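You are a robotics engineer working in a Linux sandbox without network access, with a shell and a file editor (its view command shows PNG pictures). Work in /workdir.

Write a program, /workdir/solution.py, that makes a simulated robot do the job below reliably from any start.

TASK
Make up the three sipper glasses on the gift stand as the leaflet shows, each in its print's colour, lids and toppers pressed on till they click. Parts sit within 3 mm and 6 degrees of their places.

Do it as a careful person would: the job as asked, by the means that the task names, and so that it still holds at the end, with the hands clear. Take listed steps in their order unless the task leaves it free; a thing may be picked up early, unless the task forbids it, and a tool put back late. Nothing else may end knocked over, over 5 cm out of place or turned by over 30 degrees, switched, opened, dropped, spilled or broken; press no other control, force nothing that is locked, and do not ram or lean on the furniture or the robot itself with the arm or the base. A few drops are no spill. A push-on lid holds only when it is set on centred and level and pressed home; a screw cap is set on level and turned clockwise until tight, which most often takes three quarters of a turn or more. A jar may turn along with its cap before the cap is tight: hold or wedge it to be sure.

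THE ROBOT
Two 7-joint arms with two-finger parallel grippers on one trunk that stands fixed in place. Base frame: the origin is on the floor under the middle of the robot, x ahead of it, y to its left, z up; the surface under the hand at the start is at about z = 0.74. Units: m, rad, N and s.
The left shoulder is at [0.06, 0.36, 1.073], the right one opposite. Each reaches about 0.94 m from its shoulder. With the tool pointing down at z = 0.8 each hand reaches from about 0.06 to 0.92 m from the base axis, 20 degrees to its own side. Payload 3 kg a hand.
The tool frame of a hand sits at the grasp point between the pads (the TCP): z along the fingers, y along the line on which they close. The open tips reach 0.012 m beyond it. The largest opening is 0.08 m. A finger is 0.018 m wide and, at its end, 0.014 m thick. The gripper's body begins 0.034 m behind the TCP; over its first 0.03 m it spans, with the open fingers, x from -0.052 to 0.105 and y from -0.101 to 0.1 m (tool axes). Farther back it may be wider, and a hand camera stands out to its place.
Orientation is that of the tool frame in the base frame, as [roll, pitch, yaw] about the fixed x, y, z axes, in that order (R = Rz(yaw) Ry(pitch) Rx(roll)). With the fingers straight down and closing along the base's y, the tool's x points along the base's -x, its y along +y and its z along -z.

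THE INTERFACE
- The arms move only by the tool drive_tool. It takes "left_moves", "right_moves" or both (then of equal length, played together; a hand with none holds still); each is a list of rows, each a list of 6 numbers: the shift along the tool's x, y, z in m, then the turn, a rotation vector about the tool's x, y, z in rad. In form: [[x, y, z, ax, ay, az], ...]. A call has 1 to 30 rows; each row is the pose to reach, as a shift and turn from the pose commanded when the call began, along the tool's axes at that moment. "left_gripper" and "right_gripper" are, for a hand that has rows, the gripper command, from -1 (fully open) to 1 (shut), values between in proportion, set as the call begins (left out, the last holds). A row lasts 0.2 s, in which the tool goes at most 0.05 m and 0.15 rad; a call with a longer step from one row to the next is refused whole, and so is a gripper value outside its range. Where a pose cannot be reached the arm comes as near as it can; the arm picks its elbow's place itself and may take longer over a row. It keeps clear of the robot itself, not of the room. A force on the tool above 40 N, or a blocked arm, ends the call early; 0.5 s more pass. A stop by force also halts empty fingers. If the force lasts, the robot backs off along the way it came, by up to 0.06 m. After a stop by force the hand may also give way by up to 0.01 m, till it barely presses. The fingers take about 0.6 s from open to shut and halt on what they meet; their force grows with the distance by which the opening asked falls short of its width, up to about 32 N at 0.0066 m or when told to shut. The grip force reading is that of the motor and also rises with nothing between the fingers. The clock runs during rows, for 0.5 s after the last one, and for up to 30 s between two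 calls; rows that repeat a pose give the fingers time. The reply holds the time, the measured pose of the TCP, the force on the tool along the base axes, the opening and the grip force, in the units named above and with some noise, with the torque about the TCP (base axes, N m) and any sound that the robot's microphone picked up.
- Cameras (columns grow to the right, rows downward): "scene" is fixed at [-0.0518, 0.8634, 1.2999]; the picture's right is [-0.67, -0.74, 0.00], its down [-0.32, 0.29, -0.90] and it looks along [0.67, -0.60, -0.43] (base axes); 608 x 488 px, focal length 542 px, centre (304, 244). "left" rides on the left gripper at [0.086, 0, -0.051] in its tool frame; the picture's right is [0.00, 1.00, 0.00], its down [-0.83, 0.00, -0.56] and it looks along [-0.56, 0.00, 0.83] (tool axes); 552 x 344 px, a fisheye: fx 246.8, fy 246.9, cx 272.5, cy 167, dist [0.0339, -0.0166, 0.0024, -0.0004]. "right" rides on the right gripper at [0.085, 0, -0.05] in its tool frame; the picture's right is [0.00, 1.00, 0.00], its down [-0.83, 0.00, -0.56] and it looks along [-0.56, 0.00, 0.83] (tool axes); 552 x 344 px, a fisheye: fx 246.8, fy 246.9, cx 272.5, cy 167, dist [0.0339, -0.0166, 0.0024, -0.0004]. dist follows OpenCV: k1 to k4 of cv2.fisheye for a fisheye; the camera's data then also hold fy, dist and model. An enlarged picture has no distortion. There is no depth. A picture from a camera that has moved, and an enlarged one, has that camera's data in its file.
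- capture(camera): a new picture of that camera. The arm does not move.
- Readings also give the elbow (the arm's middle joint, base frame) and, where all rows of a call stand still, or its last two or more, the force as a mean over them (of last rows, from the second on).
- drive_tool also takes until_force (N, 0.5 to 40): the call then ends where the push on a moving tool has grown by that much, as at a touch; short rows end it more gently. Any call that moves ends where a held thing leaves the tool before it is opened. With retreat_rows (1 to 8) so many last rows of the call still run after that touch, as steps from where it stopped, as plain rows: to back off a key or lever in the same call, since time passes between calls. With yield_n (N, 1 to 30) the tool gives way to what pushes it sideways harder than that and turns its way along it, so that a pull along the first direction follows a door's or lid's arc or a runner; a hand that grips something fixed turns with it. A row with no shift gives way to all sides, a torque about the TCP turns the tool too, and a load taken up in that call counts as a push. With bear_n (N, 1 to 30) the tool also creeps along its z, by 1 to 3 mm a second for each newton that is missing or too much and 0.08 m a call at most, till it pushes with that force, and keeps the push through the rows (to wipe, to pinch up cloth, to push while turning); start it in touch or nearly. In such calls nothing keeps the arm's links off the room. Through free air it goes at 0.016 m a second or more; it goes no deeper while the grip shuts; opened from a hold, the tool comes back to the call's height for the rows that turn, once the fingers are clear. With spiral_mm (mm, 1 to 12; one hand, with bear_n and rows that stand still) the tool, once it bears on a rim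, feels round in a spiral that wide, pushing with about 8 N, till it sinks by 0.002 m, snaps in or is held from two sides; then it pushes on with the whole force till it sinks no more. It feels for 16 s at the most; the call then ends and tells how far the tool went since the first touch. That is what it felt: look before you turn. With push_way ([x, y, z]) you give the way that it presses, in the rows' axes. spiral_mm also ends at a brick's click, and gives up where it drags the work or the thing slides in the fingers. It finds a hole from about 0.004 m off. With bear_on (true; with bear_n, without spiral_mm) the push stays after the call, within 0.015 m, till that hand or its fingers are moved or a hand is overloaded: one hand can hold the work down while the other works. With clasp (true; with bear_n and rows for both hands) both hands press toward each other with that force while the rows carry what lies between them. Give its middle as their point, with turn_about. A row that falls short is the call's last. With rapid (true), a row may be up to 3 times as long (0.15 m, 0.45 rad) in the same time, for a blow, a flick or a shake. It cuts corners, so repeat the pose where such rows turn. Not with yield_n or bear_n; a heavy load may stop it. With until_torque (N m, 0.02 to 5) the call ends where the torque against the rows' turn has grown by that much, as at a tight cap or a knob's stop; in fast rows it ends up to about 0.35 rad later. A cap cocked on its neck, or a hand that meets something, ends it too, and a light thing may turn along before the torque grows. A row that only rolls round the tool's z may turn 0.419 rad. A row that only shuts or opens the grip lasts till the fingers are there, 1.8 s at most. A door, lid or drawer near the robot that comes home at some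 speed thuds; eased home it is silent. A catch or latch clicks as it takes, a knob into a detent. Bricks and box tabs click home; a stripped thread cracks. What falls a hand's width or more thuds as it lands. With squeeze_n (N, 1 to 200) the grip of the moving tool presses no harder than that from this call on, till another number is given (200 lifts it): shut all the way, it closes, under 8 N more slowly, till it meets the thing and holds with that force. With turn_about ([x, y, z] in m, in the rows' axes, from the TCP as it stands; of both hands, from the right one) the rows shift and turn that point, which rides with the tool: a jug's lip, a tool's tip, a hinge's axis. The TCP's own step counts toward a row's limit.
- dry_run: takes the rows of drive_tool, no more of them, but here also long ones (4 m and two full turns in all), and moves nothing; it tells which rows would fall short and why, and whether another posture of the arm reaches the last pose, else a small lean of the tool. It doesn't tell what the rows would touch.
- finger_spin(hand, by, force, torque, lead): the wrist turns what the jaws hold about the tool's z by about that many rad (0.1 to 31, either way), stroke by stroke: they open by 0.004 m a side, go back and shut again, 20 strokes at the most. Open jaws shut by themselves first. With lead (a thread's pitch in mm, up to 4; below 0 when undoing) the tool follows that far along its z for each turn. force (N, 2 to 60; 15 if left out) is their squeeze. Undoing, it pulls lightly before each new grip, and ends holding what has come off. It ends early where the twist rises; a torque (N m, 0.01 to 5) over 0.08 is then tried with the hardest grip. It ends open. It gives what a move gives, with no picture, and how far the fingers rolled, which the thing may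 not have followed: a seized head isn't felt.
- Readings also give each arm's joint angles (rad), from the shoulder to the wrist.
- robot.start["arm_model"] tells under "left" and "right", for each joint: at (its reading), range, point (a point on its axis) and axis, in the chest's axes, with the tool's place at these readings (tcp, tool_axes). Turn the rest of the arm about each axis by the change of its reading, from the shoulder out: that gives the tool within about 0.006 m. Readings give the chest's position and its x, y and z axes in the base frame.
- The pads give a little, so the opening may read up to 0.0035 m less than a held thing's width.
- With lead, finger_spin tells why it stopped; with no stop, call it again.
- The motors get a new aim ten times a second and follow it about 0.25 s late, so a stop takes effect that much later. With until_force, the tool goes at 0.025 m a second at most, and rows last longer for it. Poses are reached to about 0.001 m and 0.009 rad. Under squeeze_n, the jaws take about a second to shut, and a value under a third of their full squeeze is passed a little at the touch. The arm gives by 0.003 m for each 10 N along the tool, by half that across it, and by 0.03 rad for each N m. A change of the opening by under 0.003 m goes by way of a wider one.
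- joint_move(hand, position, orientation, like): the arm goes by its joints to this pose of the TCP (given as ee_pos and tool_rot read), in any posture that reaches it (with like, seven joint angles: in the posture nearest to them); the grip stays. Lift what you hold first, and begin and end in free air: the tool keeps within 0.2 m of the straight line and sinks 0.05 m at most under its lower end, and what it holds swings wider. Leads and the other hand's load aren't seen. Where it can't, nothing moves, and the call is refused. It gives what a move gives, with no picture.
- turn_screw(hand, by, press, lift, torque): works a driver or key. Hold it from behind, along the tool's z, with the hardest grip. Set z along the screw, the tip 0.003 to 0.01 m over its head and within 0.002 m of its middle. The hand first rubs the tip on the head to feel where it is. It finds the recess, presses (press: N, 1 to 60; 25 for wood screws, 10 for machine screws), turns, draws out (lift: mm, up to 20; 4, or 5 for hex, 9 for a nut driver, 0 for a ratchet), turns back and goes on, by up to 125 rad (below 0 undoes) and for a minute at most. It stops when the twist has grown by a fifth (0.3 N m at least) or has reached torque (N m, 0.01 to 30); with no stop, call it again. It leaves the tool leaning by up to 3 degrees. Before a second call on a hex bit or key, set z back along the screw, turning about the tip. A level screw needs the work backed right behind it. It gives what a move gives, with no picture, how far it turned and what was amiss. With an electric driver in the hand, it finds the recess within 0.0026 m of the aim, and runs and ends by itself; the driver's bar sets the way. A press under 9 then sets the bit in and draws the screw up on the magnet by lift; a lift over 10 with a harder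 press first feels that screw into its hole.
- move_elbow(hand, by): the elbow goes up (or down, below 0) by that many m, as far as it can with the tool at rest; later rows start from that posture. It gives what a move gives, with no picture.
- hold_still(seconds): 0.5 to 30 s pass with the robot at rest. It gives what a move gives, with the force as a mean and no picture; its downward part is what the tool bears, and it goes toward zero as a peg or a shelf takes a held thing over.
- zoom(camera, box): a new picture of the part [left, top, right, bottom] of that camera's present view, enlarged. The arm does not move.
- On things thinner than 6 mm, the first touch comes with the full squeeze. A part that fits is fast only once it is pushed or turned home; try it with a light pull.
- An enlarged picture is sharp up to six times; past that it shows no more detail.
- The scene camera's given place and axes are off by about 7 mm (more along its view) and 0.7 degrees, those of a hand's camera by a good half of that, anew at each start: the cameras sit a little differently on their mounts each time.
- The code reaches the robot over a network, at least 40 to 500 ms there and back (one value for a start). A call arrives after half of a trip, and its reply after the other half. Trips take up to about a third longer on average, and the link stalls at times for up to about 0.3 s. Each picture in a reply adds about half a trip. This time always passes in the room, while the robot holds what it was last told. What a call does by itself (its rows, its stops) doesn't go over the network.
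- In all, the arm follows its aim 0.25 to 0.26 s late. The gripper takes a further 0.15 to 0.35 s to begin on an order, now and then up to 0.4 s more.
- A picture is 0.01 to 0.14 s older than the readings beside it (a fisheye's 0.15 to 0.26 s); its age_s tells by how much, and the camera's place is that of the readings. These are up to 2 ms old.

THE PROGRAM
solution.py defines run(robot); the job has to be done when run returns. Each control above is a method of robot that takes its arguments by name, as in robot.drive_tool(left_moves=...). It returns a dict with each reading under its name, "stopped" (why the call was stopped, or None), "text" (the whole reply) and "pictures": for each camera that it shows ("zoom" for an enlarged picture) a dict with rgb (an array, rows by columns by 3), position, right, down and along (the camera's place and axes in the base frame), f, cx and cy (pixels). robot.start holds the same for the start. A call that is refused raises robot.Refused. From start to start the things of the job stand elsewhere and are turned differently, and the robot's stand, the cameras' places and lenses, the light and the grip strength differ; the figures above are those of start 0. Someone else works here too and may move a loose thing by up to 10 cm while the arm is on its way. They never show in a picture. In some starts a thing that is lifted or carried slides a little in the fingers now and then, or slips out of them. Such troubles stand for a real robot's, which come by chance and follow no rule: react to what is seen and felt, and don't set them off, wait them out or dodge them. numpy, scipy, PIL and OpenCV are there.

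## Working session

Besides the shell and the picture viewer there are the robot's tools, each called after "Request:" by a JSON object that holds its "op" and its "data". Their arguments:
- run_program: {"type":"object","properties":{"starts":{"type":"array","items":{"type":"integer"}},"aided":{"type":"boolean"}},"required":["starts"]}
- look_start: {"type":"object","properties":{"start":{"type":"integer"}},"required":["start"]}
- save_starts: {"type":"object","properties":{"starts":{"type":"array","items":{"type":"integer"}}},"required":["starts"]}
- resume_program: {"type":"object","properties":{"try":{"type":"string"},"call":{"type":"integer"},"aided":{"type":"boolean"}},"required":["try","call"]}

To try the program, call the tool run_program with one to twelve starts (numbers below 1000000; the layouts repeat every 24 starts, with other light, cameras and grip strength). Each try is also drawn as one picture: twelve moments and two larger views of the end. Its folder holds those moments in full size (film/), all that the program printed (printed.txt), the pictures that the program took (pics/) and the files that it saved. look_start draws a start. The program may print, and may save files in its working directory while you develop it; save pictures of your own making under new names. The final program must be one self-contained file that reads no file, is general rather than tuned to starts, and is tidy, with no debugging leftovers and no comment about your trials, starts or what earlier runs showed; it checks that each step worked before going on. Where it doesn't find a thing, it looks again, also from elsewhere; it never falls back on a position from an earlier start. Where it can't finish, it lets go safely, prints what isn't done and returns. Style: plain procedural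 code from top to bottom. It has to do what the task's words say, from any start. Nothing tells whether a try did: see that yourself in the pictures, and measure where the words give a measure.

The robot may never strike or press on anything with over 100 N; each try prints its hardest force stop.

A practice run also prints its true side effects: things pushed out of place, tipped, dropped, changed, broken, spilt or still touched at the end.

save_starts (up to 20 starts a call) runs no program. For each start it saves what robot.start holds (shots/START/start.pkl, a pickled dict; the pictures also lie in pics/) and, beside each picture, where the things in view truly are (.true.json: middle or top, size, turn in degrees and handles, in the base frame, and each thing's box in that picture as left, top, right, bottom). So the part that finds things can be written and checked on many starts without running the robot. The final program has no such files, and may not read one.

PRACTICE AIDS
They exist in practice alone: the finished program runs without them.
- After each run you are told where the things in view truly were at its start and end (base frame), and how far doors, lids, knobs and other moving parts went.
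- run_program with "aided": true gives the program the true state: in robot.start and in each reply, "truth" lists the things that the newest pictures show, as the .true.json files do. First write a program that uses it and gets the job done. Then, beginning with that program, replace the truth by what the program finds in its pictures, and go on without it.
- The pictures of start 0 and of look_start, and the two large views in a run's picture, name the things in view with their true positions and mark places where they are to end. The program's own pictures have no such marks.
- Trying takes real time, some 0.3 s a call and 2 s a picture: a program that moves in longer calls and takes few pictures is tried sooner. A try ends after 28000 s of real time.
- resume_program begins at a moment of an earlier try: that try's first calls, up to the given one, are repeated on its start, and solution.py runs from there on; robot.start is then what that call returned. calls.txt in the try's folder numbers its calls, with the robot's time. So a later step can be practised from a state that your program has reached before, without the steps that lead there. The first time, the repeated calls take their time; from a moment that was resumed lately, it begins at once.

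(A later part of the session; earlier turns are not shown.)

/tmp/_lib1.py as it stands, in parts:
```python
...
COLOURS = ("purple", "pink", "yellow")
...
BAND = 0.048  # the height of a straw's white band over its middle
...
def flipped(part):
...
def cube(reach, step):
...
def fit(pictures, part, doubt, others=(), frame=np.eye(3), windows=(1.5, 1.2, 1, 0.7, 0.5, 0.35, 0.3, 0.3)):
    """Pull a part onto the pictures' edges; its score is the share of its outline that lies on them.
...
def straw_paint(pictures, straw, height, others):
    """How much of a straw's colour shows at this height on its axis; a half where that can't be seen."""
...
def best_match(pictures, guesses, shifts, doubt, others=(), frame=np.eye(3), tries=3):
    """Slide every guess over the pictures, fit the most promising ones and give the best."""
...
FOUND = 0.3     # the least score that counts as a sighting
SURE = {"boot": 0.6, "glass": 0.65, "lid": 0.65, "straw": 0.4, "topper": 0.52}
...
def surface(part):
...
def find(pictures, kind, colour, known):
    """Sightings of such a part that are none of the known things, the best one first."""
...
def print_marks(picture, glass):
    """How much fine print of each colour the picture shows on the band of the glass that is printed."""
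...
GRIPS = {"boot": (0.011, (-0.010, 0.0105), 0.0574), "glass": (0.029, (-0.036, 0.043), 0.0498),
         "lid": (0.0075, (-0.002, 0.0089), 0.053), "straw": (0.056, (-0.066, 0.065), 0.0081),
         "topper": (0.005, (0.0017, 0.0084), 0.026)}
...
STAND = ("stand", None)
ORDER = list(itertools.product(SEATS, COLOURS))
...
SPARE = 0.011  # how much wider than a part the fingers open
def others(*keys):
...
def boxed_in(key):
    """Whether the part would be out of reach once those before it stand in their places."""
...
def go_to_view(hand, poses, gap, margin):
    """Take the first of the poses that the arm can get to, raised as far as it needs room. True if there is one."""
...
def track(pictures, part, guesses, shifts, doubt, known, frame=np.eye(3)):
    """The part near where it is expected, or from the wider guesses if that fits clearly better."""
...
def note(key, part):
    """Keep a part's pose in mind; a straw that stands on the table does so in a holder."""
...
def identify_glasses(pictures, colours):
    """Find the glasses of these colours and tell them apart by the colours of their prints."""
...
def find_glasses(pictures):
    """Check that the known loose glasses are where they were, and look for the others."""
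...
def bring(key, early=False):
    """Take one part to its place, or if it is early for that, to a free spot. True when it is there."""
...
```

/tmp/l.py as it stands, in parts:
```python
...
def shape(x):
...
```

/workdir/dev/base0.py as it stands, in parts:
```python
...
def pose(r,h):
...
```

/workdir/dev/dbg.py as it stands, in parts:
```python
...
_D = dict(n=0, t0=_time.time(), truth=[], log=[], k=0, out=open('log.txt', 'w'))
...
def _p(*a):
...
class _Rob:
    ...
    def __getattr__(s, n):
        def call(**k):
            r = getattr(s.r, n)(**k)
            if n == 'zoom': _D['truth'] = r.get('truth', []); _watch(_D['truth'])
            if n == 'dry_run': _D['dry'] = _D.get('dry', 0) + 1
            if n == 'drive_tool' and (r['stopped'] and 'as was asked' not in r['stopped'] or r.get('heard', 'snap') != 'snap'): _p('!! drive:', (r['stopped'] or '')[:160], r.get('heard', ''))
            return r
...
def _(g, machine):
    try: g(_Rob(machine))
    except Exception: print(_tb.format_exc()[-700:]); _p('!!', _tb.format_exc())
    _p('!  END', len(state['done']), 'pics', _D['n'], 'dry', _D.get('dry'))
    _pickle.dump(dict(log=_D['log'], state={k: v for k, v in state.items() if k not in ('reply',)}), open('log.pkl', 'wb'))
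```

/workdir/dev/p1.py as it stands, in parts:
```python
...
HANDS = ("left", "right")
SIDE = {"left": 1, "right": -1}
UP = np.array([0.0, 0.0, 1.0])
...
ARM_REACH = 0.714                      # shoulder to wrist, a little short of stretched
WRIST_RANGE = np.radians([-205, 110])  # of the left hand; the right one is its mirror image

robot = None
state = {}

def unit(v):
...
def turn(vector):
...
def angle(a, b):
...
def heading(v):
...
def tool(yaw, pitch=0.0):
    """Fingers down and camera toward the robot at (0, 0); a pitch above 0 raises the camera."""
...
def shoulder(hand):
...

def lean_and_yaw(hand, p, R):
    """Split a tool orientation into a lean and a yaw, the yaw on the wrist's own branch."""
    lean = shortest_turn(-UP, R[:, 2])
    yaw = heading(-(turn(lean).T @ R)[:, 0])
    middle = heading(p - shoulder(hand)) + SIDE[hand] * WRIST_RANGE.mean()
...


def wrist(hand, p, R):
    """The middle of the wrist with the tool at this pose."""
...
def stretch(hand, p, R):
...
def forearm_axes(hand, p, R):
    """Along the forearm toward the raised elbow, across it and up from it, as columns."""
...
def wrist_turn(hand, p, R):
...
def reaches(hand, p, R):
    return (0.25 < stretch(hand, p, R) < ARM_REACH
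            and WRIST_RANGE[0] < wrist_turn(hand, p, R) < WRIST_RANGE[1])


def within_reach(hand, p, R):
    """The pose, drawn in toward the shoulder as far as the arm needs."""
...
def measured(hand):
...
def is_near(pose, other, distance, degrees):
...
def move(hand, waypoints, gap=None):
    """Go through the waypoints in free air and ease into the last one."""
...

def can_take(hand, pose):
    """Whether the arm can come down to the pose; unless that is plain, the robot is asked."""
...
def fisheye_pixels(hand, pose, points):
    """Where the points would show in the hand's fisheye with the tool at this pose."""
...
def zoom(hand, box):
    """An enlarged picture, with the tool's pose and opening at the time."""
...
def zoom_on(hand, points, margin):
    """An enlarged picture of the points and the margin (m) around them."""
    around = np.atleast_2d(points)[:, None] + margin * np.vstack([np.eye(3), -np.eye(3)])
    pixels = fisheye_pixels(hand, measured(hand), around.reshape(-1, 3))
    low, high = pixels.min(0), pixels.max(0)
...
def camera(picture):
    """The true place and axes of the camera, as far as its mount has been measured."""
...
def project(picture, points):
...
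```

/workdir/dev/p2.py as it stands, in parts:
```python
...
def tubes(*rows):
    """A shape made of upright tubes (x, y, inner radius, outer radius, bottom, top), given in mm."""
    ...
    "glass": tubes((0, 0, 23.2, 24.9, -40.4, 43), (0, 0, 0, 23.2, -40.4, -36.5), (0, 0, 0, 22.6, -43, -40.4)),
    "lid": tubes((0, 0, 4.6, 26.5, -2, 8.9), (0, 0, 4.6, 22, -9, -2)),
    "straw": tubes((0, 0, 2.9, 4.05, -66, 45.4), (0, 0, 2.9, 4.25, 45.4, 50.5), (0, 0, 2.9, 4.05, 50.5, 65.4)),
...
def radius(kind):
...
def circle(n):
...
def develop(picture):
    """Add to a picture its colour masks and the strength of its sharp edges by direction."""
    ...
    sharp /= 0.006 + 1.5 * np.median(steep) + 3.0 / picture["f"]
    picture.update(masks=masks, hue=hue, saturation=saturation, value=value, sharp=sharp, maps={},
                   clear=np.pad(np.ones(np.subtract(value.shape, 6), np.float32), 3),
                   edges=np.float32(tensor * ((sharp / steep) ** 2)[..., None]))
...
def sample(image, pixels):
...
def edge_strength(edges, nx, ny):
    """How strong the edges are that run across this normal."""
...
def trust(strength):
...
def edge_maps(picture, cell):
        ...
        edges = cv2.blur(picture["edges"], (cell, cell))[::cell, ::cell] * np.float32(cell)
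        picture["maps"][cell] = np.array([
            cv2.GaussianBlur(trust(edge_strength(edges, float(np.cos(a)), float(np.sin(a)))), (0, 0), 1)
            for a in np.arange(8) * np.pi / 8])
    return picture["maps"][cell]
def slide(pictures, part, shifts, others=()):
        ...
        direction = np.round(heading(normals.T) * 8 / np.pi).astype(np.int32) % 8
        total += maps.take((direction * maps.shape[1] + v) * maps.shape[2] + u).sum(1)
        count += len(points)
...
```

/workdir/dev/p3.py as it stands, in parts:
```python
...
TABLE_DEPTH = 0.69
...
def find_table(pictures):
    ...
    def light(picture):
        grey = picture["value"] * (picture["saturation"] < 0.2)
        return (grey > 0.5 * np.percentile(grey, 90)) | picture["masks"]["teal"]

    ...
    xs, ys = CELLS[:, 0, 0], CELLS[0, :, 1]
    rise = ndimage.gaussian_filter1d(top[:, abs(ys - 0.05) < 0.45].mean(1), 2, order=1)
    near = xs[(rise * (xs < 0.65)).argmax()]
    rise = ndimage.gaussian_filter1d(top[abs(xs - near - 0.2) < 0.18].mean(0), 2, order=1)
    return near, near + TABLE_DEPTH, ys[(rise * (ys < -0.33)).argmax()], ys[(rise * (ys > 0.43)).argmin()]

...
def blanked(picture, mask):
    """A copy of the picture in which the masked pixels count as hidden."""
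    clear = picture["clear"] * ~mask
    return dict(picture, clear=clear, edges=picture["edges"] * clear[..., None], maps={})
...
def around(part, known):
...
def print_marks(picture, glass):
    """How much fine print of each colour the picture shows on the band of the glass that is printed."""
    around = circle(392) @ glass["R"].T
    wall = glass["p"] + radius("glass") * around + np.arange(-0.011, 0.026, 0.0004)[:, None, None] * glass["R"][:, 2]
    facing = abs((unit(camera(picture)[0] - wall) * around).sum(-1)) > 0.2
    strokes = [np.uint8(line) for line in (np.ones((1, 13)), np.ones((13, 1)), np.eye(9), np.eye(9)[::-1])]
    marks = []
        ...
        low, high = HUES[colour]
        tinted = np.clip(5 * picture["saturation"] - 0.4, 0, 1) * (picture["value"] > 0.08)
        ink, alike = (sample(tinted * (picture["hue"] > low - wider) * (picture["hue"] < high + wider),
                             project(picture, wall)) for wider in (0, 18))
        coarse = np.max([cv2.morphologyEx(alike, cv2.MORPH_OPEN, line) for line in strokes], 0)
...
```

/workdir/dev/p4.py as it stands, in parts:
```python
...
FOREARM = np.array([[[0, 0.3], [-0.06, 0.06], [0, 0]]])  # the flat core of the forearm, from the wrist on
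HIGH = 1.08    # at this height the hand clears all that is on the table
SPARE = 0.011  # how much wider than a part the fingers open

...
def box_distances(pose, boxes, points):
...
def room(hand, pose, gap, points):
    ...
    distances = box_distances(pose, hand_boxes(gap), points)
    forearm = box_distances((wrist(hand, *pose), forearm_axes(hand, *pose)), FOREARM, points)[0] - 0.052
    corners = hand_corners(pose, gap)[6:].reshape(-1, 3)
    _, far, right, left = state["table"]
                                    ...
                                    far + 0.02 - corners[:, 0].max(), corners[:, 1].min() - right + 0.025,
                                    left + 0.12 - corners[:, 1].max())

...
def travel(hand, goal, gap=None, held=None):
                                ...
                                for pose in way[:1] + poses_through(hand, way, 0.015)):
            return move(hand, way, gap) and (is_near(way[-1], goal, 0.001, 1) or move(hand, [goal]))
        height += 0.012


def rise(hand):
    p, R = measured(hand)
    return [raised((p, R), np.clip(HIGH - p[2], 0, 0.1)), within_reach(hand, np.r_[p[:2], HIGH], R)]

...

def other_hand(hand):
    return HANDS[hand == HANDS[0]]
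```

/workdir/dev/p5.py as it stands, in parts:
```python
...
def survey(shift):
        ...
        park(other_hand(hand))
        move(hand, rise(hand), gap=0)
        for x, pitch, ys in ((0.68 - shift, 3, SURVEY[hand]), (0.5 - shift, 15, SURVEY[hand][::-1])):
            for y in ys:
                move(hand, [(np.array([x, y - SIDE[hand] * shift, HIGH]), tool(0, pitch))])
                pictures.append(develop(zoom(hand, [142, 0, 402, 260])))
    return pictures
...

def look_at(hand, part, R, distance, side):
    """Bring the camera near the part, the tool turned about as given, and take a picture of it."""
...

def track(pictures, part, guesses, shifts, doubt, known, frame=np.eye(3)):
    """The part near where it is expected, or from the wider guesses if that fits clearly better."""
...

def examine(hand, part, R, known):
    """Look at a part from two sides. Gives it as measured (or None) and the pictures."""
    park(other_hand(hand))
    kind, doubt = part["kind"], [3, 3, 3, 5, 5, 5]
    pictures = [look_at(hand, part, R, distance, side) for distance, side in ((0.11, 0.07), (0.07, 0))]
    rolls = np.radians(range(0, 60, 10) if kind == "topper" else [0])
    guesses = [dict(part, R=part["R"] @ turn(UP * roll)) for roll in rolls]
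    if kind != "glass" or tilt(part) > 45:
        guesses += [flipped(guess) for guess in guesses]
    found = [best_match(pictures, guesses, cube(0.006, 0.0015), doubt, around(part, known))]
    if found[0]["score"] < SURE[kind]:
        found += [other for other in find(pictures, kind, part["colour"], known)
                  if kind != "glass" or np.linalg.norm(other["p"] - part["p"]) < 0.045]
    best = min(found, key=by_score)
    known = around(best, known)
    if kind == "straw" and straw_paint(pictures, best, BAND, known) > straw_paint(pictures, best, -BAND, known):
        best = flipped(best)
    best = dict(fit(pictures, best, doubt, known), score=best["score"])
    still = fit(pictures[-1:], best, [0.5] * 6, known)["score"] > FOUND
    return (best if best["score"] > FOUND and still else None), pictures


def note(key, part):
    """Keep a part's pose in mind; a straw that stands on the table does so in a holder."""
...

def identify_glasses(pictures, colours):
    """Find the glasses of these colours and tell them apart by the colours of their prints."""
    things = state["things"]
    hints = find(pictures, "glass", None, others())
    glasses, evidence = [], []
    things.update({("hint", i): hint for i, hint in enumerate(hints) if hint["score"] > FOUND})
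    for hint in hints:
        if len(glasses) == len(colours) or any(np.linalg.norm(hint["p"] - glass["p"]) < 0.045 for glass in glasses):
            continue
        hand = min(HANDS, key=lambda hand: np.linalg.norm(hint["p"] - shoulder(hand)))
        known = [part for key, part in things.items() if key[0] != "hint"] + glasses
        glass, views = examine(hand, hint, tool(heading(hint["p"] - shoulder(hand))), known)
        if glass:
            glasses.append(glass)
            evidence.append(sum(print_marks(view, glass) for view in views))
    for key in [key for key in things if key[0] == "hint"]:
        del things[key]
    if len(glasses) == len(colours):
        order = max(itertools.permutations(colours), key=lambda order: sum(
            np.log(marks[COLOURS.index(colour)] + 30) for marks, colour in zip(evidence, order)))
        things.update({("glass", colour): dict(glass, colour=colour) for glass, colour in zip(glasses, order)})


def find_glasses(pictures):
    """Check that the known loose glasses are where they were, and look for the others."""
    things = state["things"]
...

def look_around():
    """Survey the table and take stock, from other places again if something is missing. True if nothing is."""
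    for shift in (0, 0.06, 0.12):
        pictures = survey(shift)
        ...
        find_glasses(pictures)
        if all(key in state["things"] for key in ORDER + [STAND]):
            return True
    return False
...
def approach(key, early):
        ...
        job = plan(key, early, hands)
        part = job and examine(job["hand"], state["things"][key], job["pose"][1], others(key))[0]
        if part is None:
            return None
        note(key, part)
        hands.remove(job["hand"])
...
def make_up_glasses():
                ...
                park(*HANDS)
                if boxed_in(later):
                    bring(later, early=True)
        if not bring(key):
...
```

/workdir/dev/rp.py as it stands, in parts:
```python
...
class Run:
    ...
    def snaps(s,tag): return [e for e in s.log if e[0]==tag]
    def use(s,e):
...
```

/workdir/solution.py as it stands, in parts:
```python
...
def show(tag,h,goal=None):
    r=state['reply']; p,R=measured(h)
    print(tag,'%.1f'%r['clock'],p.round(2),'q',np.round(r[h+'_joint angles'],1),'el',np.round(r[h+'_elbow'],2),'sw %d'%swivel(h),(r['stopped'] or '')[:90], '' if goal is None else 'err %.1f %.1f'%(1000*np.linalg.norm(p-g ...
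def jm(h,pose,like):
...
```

```bash
cd /workdir && python3 - <<'P'
import re
def sub(f,a,b,n=1):
    s=open(f).read(); assert s.count(a)>=1,(f,a); open(f,'w').write(s.replace(a,b) if n==0 else s.replace(a,b,n))
# shapes
sub('dev/p2.py','''"lid": tubes((0, 0, 4.6, 26.5, -2, 8.9), (0, 0, 4.6, 22, -9, -2)),''','''"lid": tubes((0, 0, 4.6, 26.5, -2, 8.9), (0, 0, 4.6, 20.7, -6.9, -2), (0, 0, 4.6, 19.4, -9, -6.9)),''')
# memory
sub('dev/p2.py','''    picture.update(masks=masks, hue=hue, saturation=saturation, value=value, sharp=sharp, maps={},
                   clear=np.pad(np.ones(np.subtract(value.shape, 6), np.float32), 3),''','''    picture.update(masks=masks, hsv=np.float16([hue, saturation, value]), sharp=sharp, maps={},
                   clear=np.pad(np.ones(np.subtract(value.shape, 6), bool), 3),''')
sub('dev/p2.py','''        picture["maps"][cell] = np.array([
            cv2.GaussianBlur(trust(edge_strength(edges, float(np.cos(a)), float(np.sin(a)))), (0, 0), 1)
            for a in np.arange(8) * np.pi / 8])''','''        picture["maps"][cell] = np.array([
            np.uint8(255 * cv2.GaussianBlur(trust(edge_strength(edges, float(np.cos(a)), float(np.sin(a)))), (0, 0), 1))
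            for a in np.arange(8) * np.pi / 8])''')
sub('dev/p2.py','maps.shape[2] + u).sum(1)','maps.shape[2] + u).sum(1) / 255')
sub('dev/p3.py','''        grey = picture["value"] * (picture["saturation"] < 0.2)
''','''        _, saturation, value = np.float32(picture["hsv"])
        grey = value * (saturation < 0.2)
''')
sub('dev/p3.py','clear = picture["clear"] * ~mask','clear = picture["clear"] & ~mask')
sub('dev/p3.py','''    around = circle(392) @ glass["R"].T
    wall = glass["p"] + radius("glass") * around + np.arange(-0.011, 0.026, 0.0004)[:, None, None] * glass["R"][:, 2]
    facing = abs((unit(camera(picture)[0] - wall) * around).sum(-1)) > 0.2
''','''    outward = circle(392) @ glass["R"].T
    wall = glass["p"] + radius("glass") * outward + np.arange(-0.011, 0.026, 0.0004)[:, None, None] * glass["R"][:, 2]
    facing = abs((unit(camera(picture)[0] - wall) * outward).sum(-1)) > 0.2
    hue, saturation, value = np.float32(picture["hsv"])
    tinted = np.clip(5 * saturation - 0.4, 0, 1) * (value > 0.08)
''')
sub('dev/p3.py','''        tinted = np.clip(5 * picture["saturation"] - 0.4, 0, 1) * (picture["value"] > 0.08)
        ink, alike = (sample(tinted * (picture["hue"] > low - wider) * (picture["hue"] < high + wider),
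                             project(picture, wall)) for wider in (0, 18))''','''        ink, alike = (sample(tinted * (hue > low - wider) * (hue < high + wider), project(picture, wall))
                      for wider in (0, 18))''')
sub('dev/p3.py','''    rise = ndimage.gaussian_filter1d(top[:, abs(ys - 0.05) < 0.45].mean(1), 2, order=1)
    near = xs[(rise * (xs < 0.65)).argmax()]
    rise = ndimage.gaussian_filter1d(top[abs(xs - near - 0.2) < 0.18].mean(0), 2, order=1)
    return near, near + TABLE_DEPTH, ys[(rise * (ys < -0.33)).argmax()], ys[(rise * (ys > 0.43)).argmin()]''','''    slope = ndimage.gaussian_filter1d(top[:, abs(ys - 0.05) < 0.45].mean(1), 2, order=1)
    near = xs[(slope * (xs < 0.65)).argmax()]
    slope = ndimage.gaussian_filter1d(top[abs(xs - near - 0.2) < 0.18].mean(0), 2, order=1)
    return near, near + TABLE_DEPTH, ys[(slope * (ys < -0.33)).argmax()], ys[(slope * (ys > 0.43)).argmin()]''')
sub('dev/p1.py','''    around = np.atleast_2d(points)[:, None] + margin * np.vstack([np.eye(3), -np.eye(3)])
    pixels = fisheye_pixels(hand, measured(hand), around.reshape(-1, 3))''','''    grown = np.atleast_2d(points)[:, None] + margin * np.vstack([np.eye(3), -np.eye(3)])
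    pixels = fisheye_pixels(hand, measured(hand), grown.reshape(-1, 3))''')
# elbow, parking
sub('dev/p1.py','''WRIST_RANGE = np.radians([-205, 110])  # of the left hand; the right one is its mirror image
''','''WRIST_RANGE = np.radians([-205, 110])  # of the left hand; the right one is its mirror image
HIGH = 1.08                            # at this height the hand clears all that is on the table
ELBOW_UP = [0, -0.5, 0, 2.5, 0, 1.2, 0]
''')
sub('dev/p4.py','''HIGH = 1.08    # at this height the hand clears all that is on the table
''','')
sub('dev/p1.py','''def lean_and_yaw(hand, p, R):''','''def other_hand(hand):
    return HANDS[hand == HANDS[0]]


def parking(hand):
    return np.array([0.36, 0.38 * SIDE[hand], HIGH]), tool(0)


def lean_and_yaw(hand, p, R):''')
sub('dev/p1.py','''    return (0.25 < stretch(hand, p, R) < ARM_REACH
            and WRIST_RANGE[0] < wrist_turn(hand, p, R) < WRIST_RANGE[1])''','''    """Whether the arm can take the pose and stay clear of the other, parked hand."""
    return (0.25 < stretch(hand, p, R) < ARM_REACH and WRIST_RANGE[0] < wrist_turn(hand, p, R) < WRIST_RANGE[1]
            and np.linalg.norm((p - parking(other_hand(hand))[0])[:2]) > 0.3)''')
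sub('dev/p1.py','''def can_take(hand, pose):''','''def raise_elbow(hand):
    """Bring the elbow back up if it has drifted sideways, toward the furniture."""
    sideways = unit(np.cross(UP, wrist(hand, *measured(hand)) - shoulder(hand)))
    if abs((state["reply"][hand + "_elbow"] - shoulder(hand)) @ sideways) > 0.06:
        state["reply"] = robot.move_elbow(hand=hand, by=0.3)


def rise(hand, gap=None):
    p, R = measured(hand)
    move(hand, [within_reach(hand, np.r_[p[:2], z], R) for z in (min(p[2] + 0.1, HIGH), HIGH)], gap)


def park(*hands):
    """Draw the hands up and back to their own sides, with the arms in a plain posture."""
    for hand in hands:
        p, R = parking(hand)
        if not is_near(measured(hand), (p, R), 0.02, 10):
            rise(hand)
            try:
                state["reply"] = robot.joint_move(hand=hand, position=p.tolist(), like=ELBOW_UP,
                                                  orientation=Rotation.from_matrix(R).as_euler("xyz").tolist())
            except robot.Refused:
                move(hand, [(p, R)])


def can_take(hand, pose):''')
s=open('dev/p4.py').read(); s=s[:s.index('def rise(hand):')].rstrip()+'\n'; open('dev/p4.py','w').write(s)
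sub('dev/p4.py','''            return move(hand, way, gap) and (is_near(way[-1], goal, 0.001, 1) or move(hand, [goal]))
        height += 0.012''','''            break
        height += 0.012
    if not move(hand, way, gap):
        return False
    raise_elbow(hand)
    return is_near(measured(hand), goal, 0.002, 1) or move(hand, [goal])''')
sub('dev/p4.py','''    forearm = box_distances((wrist(hand, *pose), forearm_axes(hand, *pose)), FOREARM, points)[0] - 0.052
''','''    joint = wrist(hand, *pose)
    forearm = box_distances((joint, forearm_axes(hand, *pose)), FOREARM, points)[0] - 0.052
''')
sub('dev/p4.py','''                                    left + 0.12 - corners[:, 1].max())''','''                                    joint[1] - right - 0.04, left + 0.12 - corners[:, 1].max())''')
sub('dev/p5.py','''        move(hand, rise(hand), gap=0)
''','''        rise(hand, gap=0)
''')
sub('dev/p5.py','''                pictures.append(develop(zoom(hand, [142, 0, 402, 260])))''','''                raise_elbow(hand)
                pictures.append(develop(zoom(hand, [142, 0, 402, 260])))''')
P
grep -n 'others' dev/p2.py | wc -l; python3 dev/lint.py 2>&1 | head
```

```text
20
unused {'can_take', 'reaches', 'run', 'ndimage', 'line_up', 'begin', 'forearm_axes', 'itertools', 'set_fingers', 'KDTree', 'functools', 'within_reach', 'project', 'time', 'at_height', 'zoom_on', 'lower', 'least_squares'}
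long [276, 279, 288] lines 299
```

```bash
cd /workdir && for s in 0 3 5 6 7 9 10 11 26 28; do echo -n "$s: "; grep -a marks runs/016_start$s/log.txt | sed -E 's/.*\[(.*)\]/\1/; s/\.//g' | awk '{a+=$1;b+=$2;c+=$3; if(NR%2==0){printf "(%d %d %d) ",a,b,c;a=b=c=0}}'; echo; done
cat > /tmp/a.py <<'P'
from rp import *
for name in ('016_start5','016_start7','016_start9','016_start0','016_start10','016_start11','016_start3','016_start6','016_start26','016_start28'):
    r=Run(name); g=r.g; row=[]
    for e in r.snaps('examine'):
        a,st=pickle.loads(e[2])
        if a[1]['kind']!='glass' or a[3] is None or g['tilt'](a[3])>20: continue
        pics,part,known,res=r.use(e)
        rs=[g['best_match'](pics,[h],g['cube'](0.006,0.0015),[3,3,3,5,5,5],g['around'](res,known)) for h in (res,g['flipped'](res))]
        row.append('%d:%.2f'%(100*rs[0]['score'],rs[0]['score']/rs[1]['score']))
    print(name[9:],' '.join(row))
P
./py /tmp/a.py
```

```text
0: (19 406 141) (563 74 281) (7 24 461) 
3: (444 40 301) (4 443 116) (0 2 434) 
5: (1 458 255) (0 0 338) (288 1 81) 
6: (7 23 469) (15 499 21) (315 40 106) 
7: (2 414 50) (0 0 1053) (0 0 0) 
9: (36 353 49) (318 0 14) (5 0 305) (15 2 38) 
10: (28 526 205) (10 43 669) (395 32 171) (10 53 642) (23 506 210) 
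11: (353 92 226) (0 14 346) (366 73 205) (0 14 371) (0 36 9) (386 82 209) (0 14 393) 
26: (5 587 61) (431 13 151) (8 24 452) 
28: (2 18 434) (17 529 67) (5 24 420) (307 11 60) (25 523 56) 
5 82:1.77 78:1.72 76:1.50 81:1.70 76:1.88
7 84:1.84
9 77:1.70 58:1.01 83:1.49 50:0.92 55:0.93 48:0.92
0 85:1.71 82:1.98 79:1.47 83:1.67 82:1.40 79:1.69
10 87:1.68 82:1.78 88:1.83 67:1.55 84:1.46 84:1.55 86:1.56 85:1.53
11 90:1.81 89:1.83 87:1.69 91:1.81 81:1.27 85:1.42 85:1.66 80:1.76 75:1.65 87:1.42
3 87:1.73 85:1.51 85:1.48 89:1.56 89:1.93 85:1.58
6 81:1.78 85:1.39 88:1.80 85:1.70 82:1.69 72:1.71
26 88:1.83 83:1.79 91:1.78 75:1.70 85:2.00 90:1.47
28 82:1.65 77:1.62 84:1.66 75:1.69 78:1.65 78:1.69 78:1.62 75:1.32
```

```bash
cd /workdir && cat > /tmp/ed.py <<'P'
def sub(f,a,b):
    f='/workdir/dev/%s.py'%f; s=open(f).read(); assert s.count(a)==1,(f,s.count(a),a); open(f,'w').write(s.replace(a,b))
def repl(f,start,end,new):
    f='/workdir/dev/%s.py'%f; s=open(f).read(); i=s.index(start); j=s.index(end,i+1) if end else len(s); open(f,'w').write(s[:i]+new+s[j:])
P
cp /tmp/ed.py dev/ed.py; cat > /tmp/e.py <<'P'
from ed import *
repl('p5','def look_at(','def track(','''def near_views(hand, part, R, distance, side):
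    """Tool poses over the part and to either side of it, the side toward the table's middle first."""
    middle = part["p"] + UP * GRIPS[part["kind"]][0] * abs(part["R"][2, 2])
    side = np.copysign(side, R[1, 1] * (middle[1] - 0.1))
    return [(middle + UP * distance / 2 - leaning @ [0, sign * side, distance / 2], leaning)
            for leaning in leaning_out(hand, middle, R) for sign in (1, -1)]


def end_views(hand, glass, way):
    """Tool poses from which the camera looks at one end of a lying glass."""
    eye = glass["p"] + 0.14 * way * unit(glass["R"][:, 2] * [1, 1, 0]) + 0.125 * UP
    turns = [R for yaw in np.radians(range(0, 360, 20)) for R in leaning_out(hand, eye, tool(yaw))]
    poses = [(eye - R @ state["mount"][hand][0], R) for R in turns]
    poses = [pose for pose in poses if (abs(fisheye_pixels(hand, pose, glass["p"]) - [276, 150]) < [170, 75]).all()]
    return sorted(poses, key=lambda pose: angle(pose[1][:, 2], -UP) / 15 + abs(wrist_turn(hand, *pose) + 0.5))


def look_at(hand, part, poses):
    """A picture of the part from the first of the poses that the arm can get to."""
    go_to_view(hand, poses, max(GRIPS[part["kind"]][2] + SPARE, 0.04), 0.015)
    return develop(zoom_on(hand, surface(part)[::9], 0.022))


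''')
repl('p5','def examine(','def note(','''def examine(hand, part, R, known):
    """Look at a part from two sides. Gives it as measured (or None) and the pictures."""
    park(other_hand(hand))
    kind, doubt = part["kind"], [3, 3, 3, 5, 5, 5]
    if kind == "glass" and abs(part["R"][2, 2]) < 0.7:
        views = [end_views(hand, part, way) for way in (1, -1)]
    else:
        views = [near_views(hand, part, R, distance, side) for distance, side in ((0.11, 0.07), (0.07, 0))]
    pictures = [look_at(hand, part, poses) for poses in views]
    best = either_way_up(pictures, part, known)
    if best["score"] < SURE[kind]:
        nearby = [other for other in find(pictures, kind, part["colour"], known)
                  if kind != "glass" or np.linalg.norm(other["p"] - part["p"]) < 0.02]
        best = min([best] + [either_way_up(pictures, other, known) for other in nearby[:1]], key=by_score)
    best = dict(fit(pictures, best, doubt, around(best, known)), score=best["score"])
    still = fit(pictures[-1:], best, [0.5] * 6, around(best, known))["score"] > FOUND
    return (best if best["score"] > FOUND and still else None), pictures


''')
sub('p5','def examine(hand, part, R, known):','''def either_way_up(pictures, part, known):
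    """The best match near the part's pose or that pose turned over."""
    kind, known = part["kind"], around(part, known)
    rolls = np.radians(range(0, 60, 10) if kind == "topper" else [0])
    matches = [best_match(pictures, [dict(guess, R=guess["R"] @ turn(UP * roll)) for roll in rolls],
                          cube(0.006, 0.0015), [3, 3, 3, 5, 5, 5], known) for guess in (part, flipped(part))]
    # A glass's base passes for its mouth far more easily than its mouth for its base.
    best = max(matches, key=lambda match: match["score"] * (1 - 0.06 * match["R"][2, 2] * (kind == "glass")))
    if kind == "straw" and straw_paint(pictures, best, BAND, known) > straw_paint(pictures, best, -BAND, known):
        return flipped(best)
    return best


def examine(hand, part, R, known):''')
repl('p5','def identify_glasses(','def find_glasses(','''def identify_glasses(pictures, colours):
    """Find the glasses of these colours and tell them apart by the colours of their prints."""
    things = state["things"]
    hints = [hint for hint in find(pictures, "glass", None, others()) if hint["score"] > 0.8 * FOUND]
    glasses, evidence = [], []
    things.update({("hint", i): hint for i, hint in enumerate(hints)})
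    for hint in hints:
        if len(glasses) == len(colours) or any(np.linalg.norm(hint["p"] - glass["p"]) < 0.045 for glass in glasses):
            continue
        hand = min(HANDS, key=lambda hand: np.linalg.norm(hint["p"] - shoulder(hand)))
        known = [part for key, part in things.items() if key[0] != "hint"] + glasses
        glass, views = examine(hand, hint, tool(heading(hint["p"] - shoulder(hand))), known)
        marks = glass and sum(print_marks(view, glass) for view in views)
        if glass and (glass["score"] > 0.52 or marks.max() > 150):
            glasses.append(glass)
            evidence.append(marks)
    for key in [key for key in things if key[0] == "hint"]:
        del things[key]
    if len(glasses) == len(colours):
        order = max(itertools.permutations(colours), key=lambda order: sum(
            np.log(marks[COLOURS.index(colour)] + 30) for marks, colour in zip(evidence, order)))
        things.update({("glass", colour): dict(glass, colour=colour) for glass, colour in zip(glasses, order)})


''')
sub('p5','for shift in (0, 0.06, 0.12):','for shift in (0, 0.06, 0.12, 0.03):')
sub('p5','''        part = job and examine(job["hand"], state["things"][key], job["pose"][1], others(key))[0]
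        if part is None:
            return None''','''        part = job and examine(job["hand"], state["things"][key], job["pose"][1], others(key))[0]
        if part is None:
            del state["things"][key]
            return None''')
sub('dbg','''            if n == 'dry_run\'''','''            if 'right_elbow' in r:
                for h in HANDS:
                    q = np.array(r[h + '_joint angles']); e = r[h + '_elbow']
                    if h == 'right' and e[1] < -0.47 or abs(q[2]) > 1.2:
                        if _D.get('elb', -99) < r['clock'] - 15: _p('!  elbow', n, h, e, q.round(1), r[h + '_ee_pos'])
                        _D['elb'] = r['clock']
            if n in ('move_elbow', 'joint_move'): _D[n] = _D.get(n, 0) + 1
            if 'leant' in r.get('text', '') if isinstance(r, dict) else 0: _p('!! leant', r['text'][r['text'].index('leant') - 30:][:90])
            if n in ('move_elbow', 'joint_move') and r['stopped']: _p('!!', n, r['stopped'][:120])
            if n == 'dry_run\'''')
sub('dbg',"            if 'right_elbow' in r:","            if isinstance(r, dict) and 'right_elbow' in r:")
sub('dbg',"            r = getattr(s.r, n)(**k)\n","            try: r = getattr(s.r, n)(**k)\n            except s.Refused as e: _p('!! refused', n, str(e)[:150]); raise\n")
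sub('dbg',"'dry', _D.get('dry'))","'dry', _D.get('dry'), 'elbow', _D.get('move_elbow'), 'jm', _D.get('joint_move'), 'MB', __import__('resource').getrusage(0).ru_maxrss // 1024)")
P
./py /tmp/e.py && grep -n "dry_run" dev/p1.py dev/dbg.py | cut -c1-150; ./mk && python3 dev/lint.py
```

```text
dev/p1.py:227:    return f"{hand} hand would fall short" not in robot.dry_run(**rows_for(hand, poses[:30]))
dev/dbg.py:64:            if n == 'dry_run': _D['dry'] = _D.get('dry', 0) + 1
1577 solution.py
unused {'run'}
unused local park {None}
shadows outline {'others'}
shadows slide {'others'}
shadows edge_offsets {'others'}
shadows fit {'others'}
shadows colour_agreement {'others'}
shadows straw_paint {'others'}
shadows edges_explained {'others'}
shadows best_match {'others'}
unused local find_stand {'row'}
long [] lines 1577
```

```bash
cd /workdir && cat > /tmp/e.py <<'P'
from ed import *
sub('p5','''        if all(key in state["things"] for key in ORDER + [STAND]):
            return True''','''        if all_found():
            return True''')
sub('p5','def look_around():','''def all_found():
    return all(key in state["things"] for key in ORDER + [STAND])


def look_around():''')
sub('p5','''                if boxed_in(later):
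                    bring(later, early=True)''','''                if boxed_in(later) and not bring(later, early=True) and not all_found():
                    return''')
P
./py /tmp/e.py && sed -i 's/\bothers\b/known/g' dev/p2.py && ./mk dbg
```

```text
1725 solution.py
```

Request:
{"op": "run_program", "data": {"starts": [1,5,7,8,9,11], "aided": true}}

```text
start 1: the program ran to its end; ended at 1094 s after 648 calls; force stops 0; side effects: none; picture: runs/019_start1/film.png
truly, at the start (base frame, m): gift stand middle [0.705, 0.213, 0.749], turned -94.0 degrees; purple glass boot middle [0.715, 0.387, 0.758], turned 95.0 degrees; sipper glass middle [0.805, 0.278, 0.783], turned 76.0 degrees; purple straw middle [0.786, -0.175, 0.815], turned 0.0 degrees; pink glass boot middle [0.652, 0.511, 0.76], turned -79.0 degrees; sipper glass middle [0.565, 0.309, 0.783], turned 173.0 degrees; pink straw middle [0.606, -0.175, 0.815], turned 0.0 degrees; yellow glass boot middle [0.575, 0.107, 0.751], turned 2.0 degrees; sipper glass middle [0.597, 0.626, 0.783], turned -12.0 degrees; yellow straw middle [0.696, -0.175, 0.815], turned 0.0 degrees; purple sipper lid middle [0.659, -0.02, 0.758], turned -112.0 degrees; purple straw topper middle [0.867, 0.101, 0.749], turned 155.0 degrees; pink sipper lid middle [0.577, -0.262, 0.749], turned -122.0 degrees; pink straw topper middle [0.845, -0.087, 0.749], turned -28.0 degrees; yellow sipper lid middle [0.751, -0.263, 0.749], turned -42.0 degrees; yellow straw topper middle [0.535, -0.008, 0.749], turned -55.0 degrees
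truly, at the end (base frame, m): gift stand middle [0.705, 0.213, 0.749], turned -94.0 degrees; purple glass boot middle [0.711, 0.294, 0.763], turned 164.0 degrees; sipper glass middle [0.712, 0.295, 0.798], turned 73.0 degrees; purple straw middle [0.712, 0.294, 0.826], turned 11.0 degrees; pink glass boot middle [0.704, 0.212, 0.763], turned -71.0 degrees; sipper glass middle [0.704, 0.213, 0.798], turned 124.0 degrees; pink straw middle [0.704, 0.212, 0.826], turned 27.0 degrees; yellow glass boot middle [0.7, 0.13, 0.763], turned 28.0 degrees; sipper glass middle [0.699, 0.13, 0.798], turned -75.0 degrees; yellow straw middle [0.699, 0.131, 0.826], turned 11.0 degrees; purple sipper lid middle [0.712, 0.295, 0.843], turned -87.0 degrees; purple straw topper middle [0.712, 0.294, 0.891], turned 85.0 degrees; pink sipper lid middle [0.704, 0.213, 0.843], turned -107.0 degrees; pink straw topper middle [0.704, 0.212, 0.891], turned -35.0 degrees; yellow sipper lid middle [0.699, 0.13, 0.843], turned -66.0 degrees; yellow straw topper middle [0.699, 0.131, 0.891], turned -34.0 degrees

start 5: the program ran to its end; ended at 1811 s after 1131 calls; force stops 0; side effects: none; picture: runs/019_start5/film.png
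truly, at the start (base frame, m): gift stand middle [0.4, 0.213, 0.749], turned 83.0 degrees; purple glass boot middle [0.565, 0.618, 0.758], turned 3.0 degrees; sipper glass middle [0.703, 0.494, 0.765], turned 95.0 degrees; purple straw middle [0.586, -0.175, 0.815], turned 0.0 degrees; pink glass boot middle [0.513, 0.122, 0.751], turned -74.0 degrees; sipper glass middle [0.428, 0.588, 0.792], turned -157.0 degrees; pink straw middle [0.406, -0.175, 0.815], turned 0.0 degrees; yellow glass boot middle [0.571, 0.298, 0.751], turned 95.0 degrees; sipper glass middle [0.693, 0.582, 0.783], turned -33.0 degrees; yellow straw middle [0.496, -0.175, 0.815], turned 0.0 degrees; purple sipper lid middle [0.624, 0.026, 0.754], turned -97.0 degrees; purple straw topper middle [0.645, -0.059, 0.749], turned -2.0 degrees; pink sipper lid middle [0.629, 0.123, 0.749], turned -92.0 degrees; pink straw topper middle [0.332, 0.005, 0.749], turned 90.0 degrees; yellow sipper lid middle [0.473, -0.334, 0.749], turned -9.0 degrees; yellow straw topper middle [0.645, -0.119, 0.753], turned -92.0 degrees
truly, at the end (base frame, m): gift stand middle [0.4, 0.213, 0.749], turned 83.0 degrees; purple glass boot middle [0.389, 0.131, 0.763], turned -10.0 degrees; sipper glass middle [0.389, 0.131, 0.798], turned -30.0 degrees; purple straw middle [0.389, 0.131, 0.826], turned 8.0 degrees; pink glass boot middle [0.4, 0.212, 0.763], turned -82.0 degrees; sipper glass middle [0.4, 0.212, 0.798], turned 121.0 degrees; pink straw middle [0.4, 0.212, 0.826], turned 8.0 degrees; yellow glass boot middle [0.41, 0.294, 0.763], turned 88.0 degrees; sipper glass middle [0.41, 0.295, 0.798], turned -100.0 degrees; yellow straw middle [0.496, -0.175, 0.815], turned 0.0 degrees; purple sipper lid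 middle [0.389, 0.131, 0.843], turned -84.0 degrees; purple straw topper middle [0.645, -0.059, 0.749], turned -2.0 degrees; pink sipper lid middle [0.4, 0.212, 0.843], turned -117.0 degrees; pink straw topper middle [0.332, 0.005, 0.749], turned 90.0 degrees; yellow sipper lid middle [0.41, 0.295, 0.843], turned 38.0 degrees; yellow straw topper middle [0.645, -0.119, 0.753], turned -92.0 degrees
Not done: the yellow straw is not in its place.
Not done: the purple topper is not in its place.
Not done: the pink topper is not in its place.
Not done: the yellow topper is not in its place.

start 7: the program ran to its end; ended at 1189 s after 736 calls; force stops 0; side effects: none; picture: runs/019_start7/film.png
truly, at the start (base frame, m): gift stand middle [0.817, 0.185, 0.749], turned -98.0 degrees; purple glass boot middle [0.904, 0.541, 0.751], turned 0.0 degrees; sipper glass middle [0.578, 0.608, 0.783], turned 174.0 degrees; purple straw middle [0.786, -0.175, 0.815], turned 0.0 degrees; pink glass boot middle [0.566, 0.249, 0.751], turned -7.0 degrees; sipper glass middle [0.617, 0.472, 0.792], turned -117.0 degrees; pink straw middle [0.606, -0.175, 0.815], turned 0.0 degrees; yellow glass boot middle [0.601, 0.349, 0.757], turned -77.0 degrees; sipper glass middle [0.702, 0.3, 0.765], turned 4.0 degrees; yellow straw middle [0.696, -0.175, 0.815], turned 0.0 degrees; purple sipper lid middle [0.55, -0.028, 0.755], turned -49.0 degrees; purple straw topper middle [0.612, -0.119, 0.758], turned -88.0 degrees; pink sipper lid middle [0.669, 0.005, 0.758], turned 122.0 degrees; pink straw topper middle [0.825, -0.062, 0.758], turned -147.0 degrees; yellow sipper lid middle [0.587, 0.077, 0.749], turned -174.0 degrees; yellow straw topper middle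 [0.68, -0.331, 0.749], turned 127.0 degrees
truly, at the end (base frame, m): gift stand middle [0.817, 0.185, 0.749], turned -98.0 degrees; purple glass boot middle [0.829, 0.265, 0.763], turned 129.0 degrees; sipper glass middle [0.829, 0.265, 0.798], turned 167.0 degrees; purple straw middle [0.829, 0.265, 0.826], turned 22.0 degrees; pink glass boot middle [0.817, 0.185, 0.763], turned -1.0 degrees; sipper glass middle [0.816, 0.184, 0.798], turned -171.0 degrees; pink straw middle [0.805, 0.041, 0.744], turned 103.0 degrees; yellow glass boot middle [0.806, 0.105, 0.763], turned -61.0 degrees; sipper glass middle [0.807, 0.105, 0.798], turned 15.0 degrees; yellow straw middle [0.696, -0.175, 0.815], turned 0.0 degrees; purple sipper lid middle [0.829, 0.265, 0.843], turned -66.0 degrees; purple straw topper middle [0.612, -0.119, 0.758], turned -88.0 degrees; pink sipper lid middle [0.816, 0.184, 0.843], turned 134.0 degrees; pink straw topper middle [0.825, -0.062, 0.758], turned -147.0 degrees; yellow sipper lid middle [0.807, 0.105, 0.843], turned 178.0 degrees; yellow straw topper middle [0.68, -0.331, 0.749], turned 127.0 degrees
Not done: the pink straw is not in its place.
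Not done: the yellow straw is not in its place.
Not done: the purple topper is not in its place.
Not done: the pink topper is not in its place.
Not done: the yellow topper is not in its place.

start 8: the program ran to its end; ended at 644 s after 350 calls; force stops 0; side effects: none; picture: runs/019_start8/film.png
truly, at the start (base frame, m): gift stand middle [0.723, 0.165, 0.749], turned -63.0 degrees; purple glass boot middle [0.94, 0.415, 0.751], turned 149.0 degrees; sipper glass middle [0.67, 0.34, 0.783], turned -91.0 degrees; purple straw middle [0.786, -0.175, 0.815], turned 0.0 degrees; pink glass boot middle [0.77, 0.562, 0.758], turned 164.0 degrees; sipper glass middle [0.512, 0.59, 0.783], turned -32.0 degrees; pink straw middle [0.606, -0.175, 0.815], turned 0.0 degrees; yellow glass boot middle [0.747, 0.391, 0.76], turned 111.0 degrees; sipper glass middle [0.584, 0.414, 0.792], turned -156.0 degrees; yellow straw middle [0.696, -0.175, 0.815], turned 0.0 degrees; purple sipper lid middle [0.713, -0.129, 0.758], turned 0.0 degrees; purple straw topper middle [0.586, 0.104, 0.749], turned -113.0 degrees; pink sipper lid middle [0.534, -0.048, 0.749], turned -5.0 degrees; pink straw topper middle [0.863, -0.065, 0.749], turned -20.0 degrees; yellow sipper lid middle [0.632, -0.255, 0.749], turned -58.0 degrees; yellow straw topper middle [0.851, 0.052, 0.749], turned -180.0 degrees
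truly, at the end (base frame, m): gift stand middle [0.723, 0.165, 0.749], turned -63.0 degrees; purple glass boot middle [0.94, 0.415, 0.751], turned 149.0 degrees; sipper glass middle [0.67, 0.34, 0.783], turned -91.0 degrees; purple straw middle [0.786, -0.175, 0.815], turned 0.0 degrees; pink glass boot middle [0.77, 0.562, 0.758], turned 164.0 degrees; sipper glass middle [0.512, 0.59, 0.783], turned -32.0 degrees; pink straw middle [0.606, -0.175, 0.815], turned 0.0 degrees; yellow glass boot middle [0.747, 0.391, 0.76], turned 111.0 degrees; sipper glass middle [0.584, 0.414, 0.792], turned -156.0 degrees; yellow straw middle [0.696, -0.175, 0.815], turned 0.0 degrees; purple sipper lid middle [0.713, -0.129, 0.758], turned 0.0 degrees; purple straw topper middle [0.586, 0.104, 0.749], turned -113.0 degrees; pink sipper lid middle [0.534, -0.048, 0.749], turned -5.0 degrees; pink straw topper middle [0.863, -0.065, 0.749], turned -20.0 degrees; yellow sipper lid middle [0.632, -0.255, 0.749], turned -58.0 degrees; yellow straw topper middle [0.551, 0.068, 0.749], turned -90.0 degrees
Not done: the purple boot is not in its place.
Not done: the pink boot is not in its place.
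Not done: the yellow boot is not in its place.
Not done: the purple glass is not in its place.
Not done: the pink glass is not in its place.
Not done: the yellow glass is not in its place.
Not done: the purple lid is not in its place.
Not done: the pink lid is not in its place.
Not done: the yellow lid is not in its place.
Not done: the purple straw is not in its place.
Not done: the pink straw is not in its place.
Not done: the yellow straw is not in its place.
Not done: the purple topper is not in its place.
Not done: the pink topper is not in its place.
Not done: the yellow topper is not in its place.

start 9: the program ran to its end; ended at 1212 s after 878 calls; force stops 0; side effects: none; picture: runs/019_start9/film.png
truly, at the start (base frame, m): gift stand middle [0.616, 0.085, 0.749], turned -90.0 degrees; purple glass boot middle [0.745, 0.471, 0.756], turned -72.0 degrees; sipper glass middle [0.489, 0.528, 0.765], turned 174.0 degrees; purple straw middle [0.66, -0.313, 0.815], turned -1.0 degrees; pink glass boot middle [0.737, 0.202, 0.751], turned -117.0 degrees; sipper glass middle [0.436, 0.188, 0.783], turned 77.0 degrees; pink straw middle [0.48, -0.31, 0.815], turned -1.0 degrees; yellow glass boot middle [0.495, 0.064, 0.751], turned 114.0 degrees; sipper glass middle [0.588, 0.534, 0.765], turned 180.0 degrees; yellow straw middle [0.57, -0.312, 0.815], turned -1.0 degrees; purple sipper lid middle [0.518, 0.169, 0.749], turned -171.0 degrees; purple straw topper middle [0.599, -0.271, 0.758], turned -10.0 degrees; pink sipper lid middle [0.733, 0.105, 0.749], turned -44.0 degrees; pink straw topper middle [0.78, -0.271, 0.749], turned 67.0 degrees; yellow sipper lid middle [0.658, -0.129, 0.758], turned 147.0 degrees; yellow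 straw topper middle [0.471, -0.087, 0.749], turned 45.0 degrees
truly, at the end (base frame, m): gift stand middle [0.616, 0.085, 0.749], turned -90.0 degrees; purple glass boot middle [0.617, 0.168, 0.763], turned -148.0 degrees; sipper glass middle [0.616, 0.167, 0.798], turned -64.0 degrees; purple straw middle [0.617, 0.167, 0.826], turned 45.0 degrees; pink glass boot middle [0.615, 0.086, 0.763], turned -133.0 degrees; sipper glass middle [0.616, 0.086, 0.798], turned 62.0 degrees; pink straw middle [0.616, 0.087, 0.826], turned 31.0 degrees; yellow glass boot middle [0.616, 0.003, 0.763], turned 113.0 degrees; sipper glass middle [0.616, 0.003, 0.798], turned 87.0 degrees; yellow straw middle [0.616, 0.003, 0.826], turned 31.0 degrees; purple sipper lid middle [0.616, 0.167, 0.843], turned 158.0 degrees; purple straw topper middle [0.617, 0.167, 0.891], turned 30.0 degrees; pink sipper lid middle [0.616, 0.086, 0.843], turned 79.0 degrees; pink straw topper middle [0.616, 0.087, 0.891], turned 90.0 degrees; yellow sipper lid middle [0.616, 0.003, 0.843], turned 150.0 degrees; yellow straw topper middle [0.616, 0.003, 0.891], turned 30.0 degrees

start 11: the program ran to its end; ended at 585 s after 288 calls; force stops 0; side effects: none; picture: runs/019_start11/film.png
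truly, at the start (base frame, m): gift stand middle [0.511, 0.202, 0.749], turned 104.0 degrees; purple glass boot middle [0.379, 0.155, 0.751], turned 76.0 degrees; sipper glass middle [0.63, 0.249, 0.783], turned -81.0 degrees; purple straw middle [0.54, -0.172, 0.815], turned 0.0 degrees; pink glass boot middle [0.622, 0.403, 0.758], turned 149.0 degrees; sipper glass middle [0.374, 0.336, 0.783], turned -28.0 degrees; pink straw middle [0.36, -0.173, 0.815], turned 0.0 degrees; yellow glass boot middle [0.382, 0.068, 0.751], turned 160.0 degrees; sipper glass middle [0.793, 0.478, 0.783], turned -109.0 degrees; yellow straw middle [0.45, -0.172, 0.815], turned 0.0 degrees; purple sipper lid middle [0.388, 0.249, 0.749], turned -178.0 degrees; purple straw topper middle [0.548, -0.074, 0.758], turned 71.0 degrees; pink sipper lid middle [0.443, -0.288, 0.749], turned 173.0 degrees; pink straw topper middle [0.766, -0.111, 0.749], turned 178.0 degrees; yellow sipper lid middle [0.647, 0.142, 0.749], turned 12.0 degrees; yellow straw topper middle [0.644, -0.003, 0.749], turned 108.0 degrees
truly, at the end (base frame, m): gift stand middle [0.511, 0.202, 0.749], turned 104.0 degrees; purple glass boot middle [0.379, 0.155, 0.751], turned 76.0 degrees; sipper glass middle [0.63, 0.249, 0.783], turned -81.0 degrees; purple straw middle [0.54, -0.172, 0.815], turned 0.0 degrees; pink glass boot middle [0.622, 0.403, 0.758], turned 149.0 degrees; sipper glass middle [0.374, 0.336, 0.783], turned -28.0 degrees; pink straw middle [0.36, -0.173, 0.815], turned 0.0 degrees; yellow glass boot middle [0.382, 0.068, 0.751], turned 160.0 degrees; sipper glass middle [0.793, 0.478, 0.783], turned -109.0 degrees; yellow straw middle [0.45, -0.172, 0.815], turned 0.0 degrees; purple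 sipper lid middle [0.388, 0.249, 0.749], turned -178.0 degrees; purple straw topper middle [0.548, -0.074, 0.758], turned 71.0 degrees; pink sipper lid middle [0.443, -0.288, 0.749], turned 173.0 degrees; pink straw topper middle [0.766, -0.111, 0.749], turned 178.0 degrees; yellow sipper lid middle [0.647, 0.142, 0.749], turned 12.0 degrees; yellow straw topper middle [0.644, -0.003, 0.749], turned 108.0 degrees
Not done: the purple boot is not in its place.
Not done: the pink boot is not in its place.
Not done: the yellow boot is not in its place.
Not done: the purple glass is not in its place.
Not done: the pink glass is not in its place.
Not done: the yellow glass is not in its place.
Not done: the purple lid is not in its place.
Not done: the pink lid is not in its place.
Not done: the yellow lid is not in its place.
Not done: the purple straw is not in its place.
Not done: the pink straw is not in its place.
Not done: the yellow straw is not in its place.
Not done: the purple topper is not in its place.
Not done: the pink topper is not in its place.
Not done: the yellow topper is not in its place.
```

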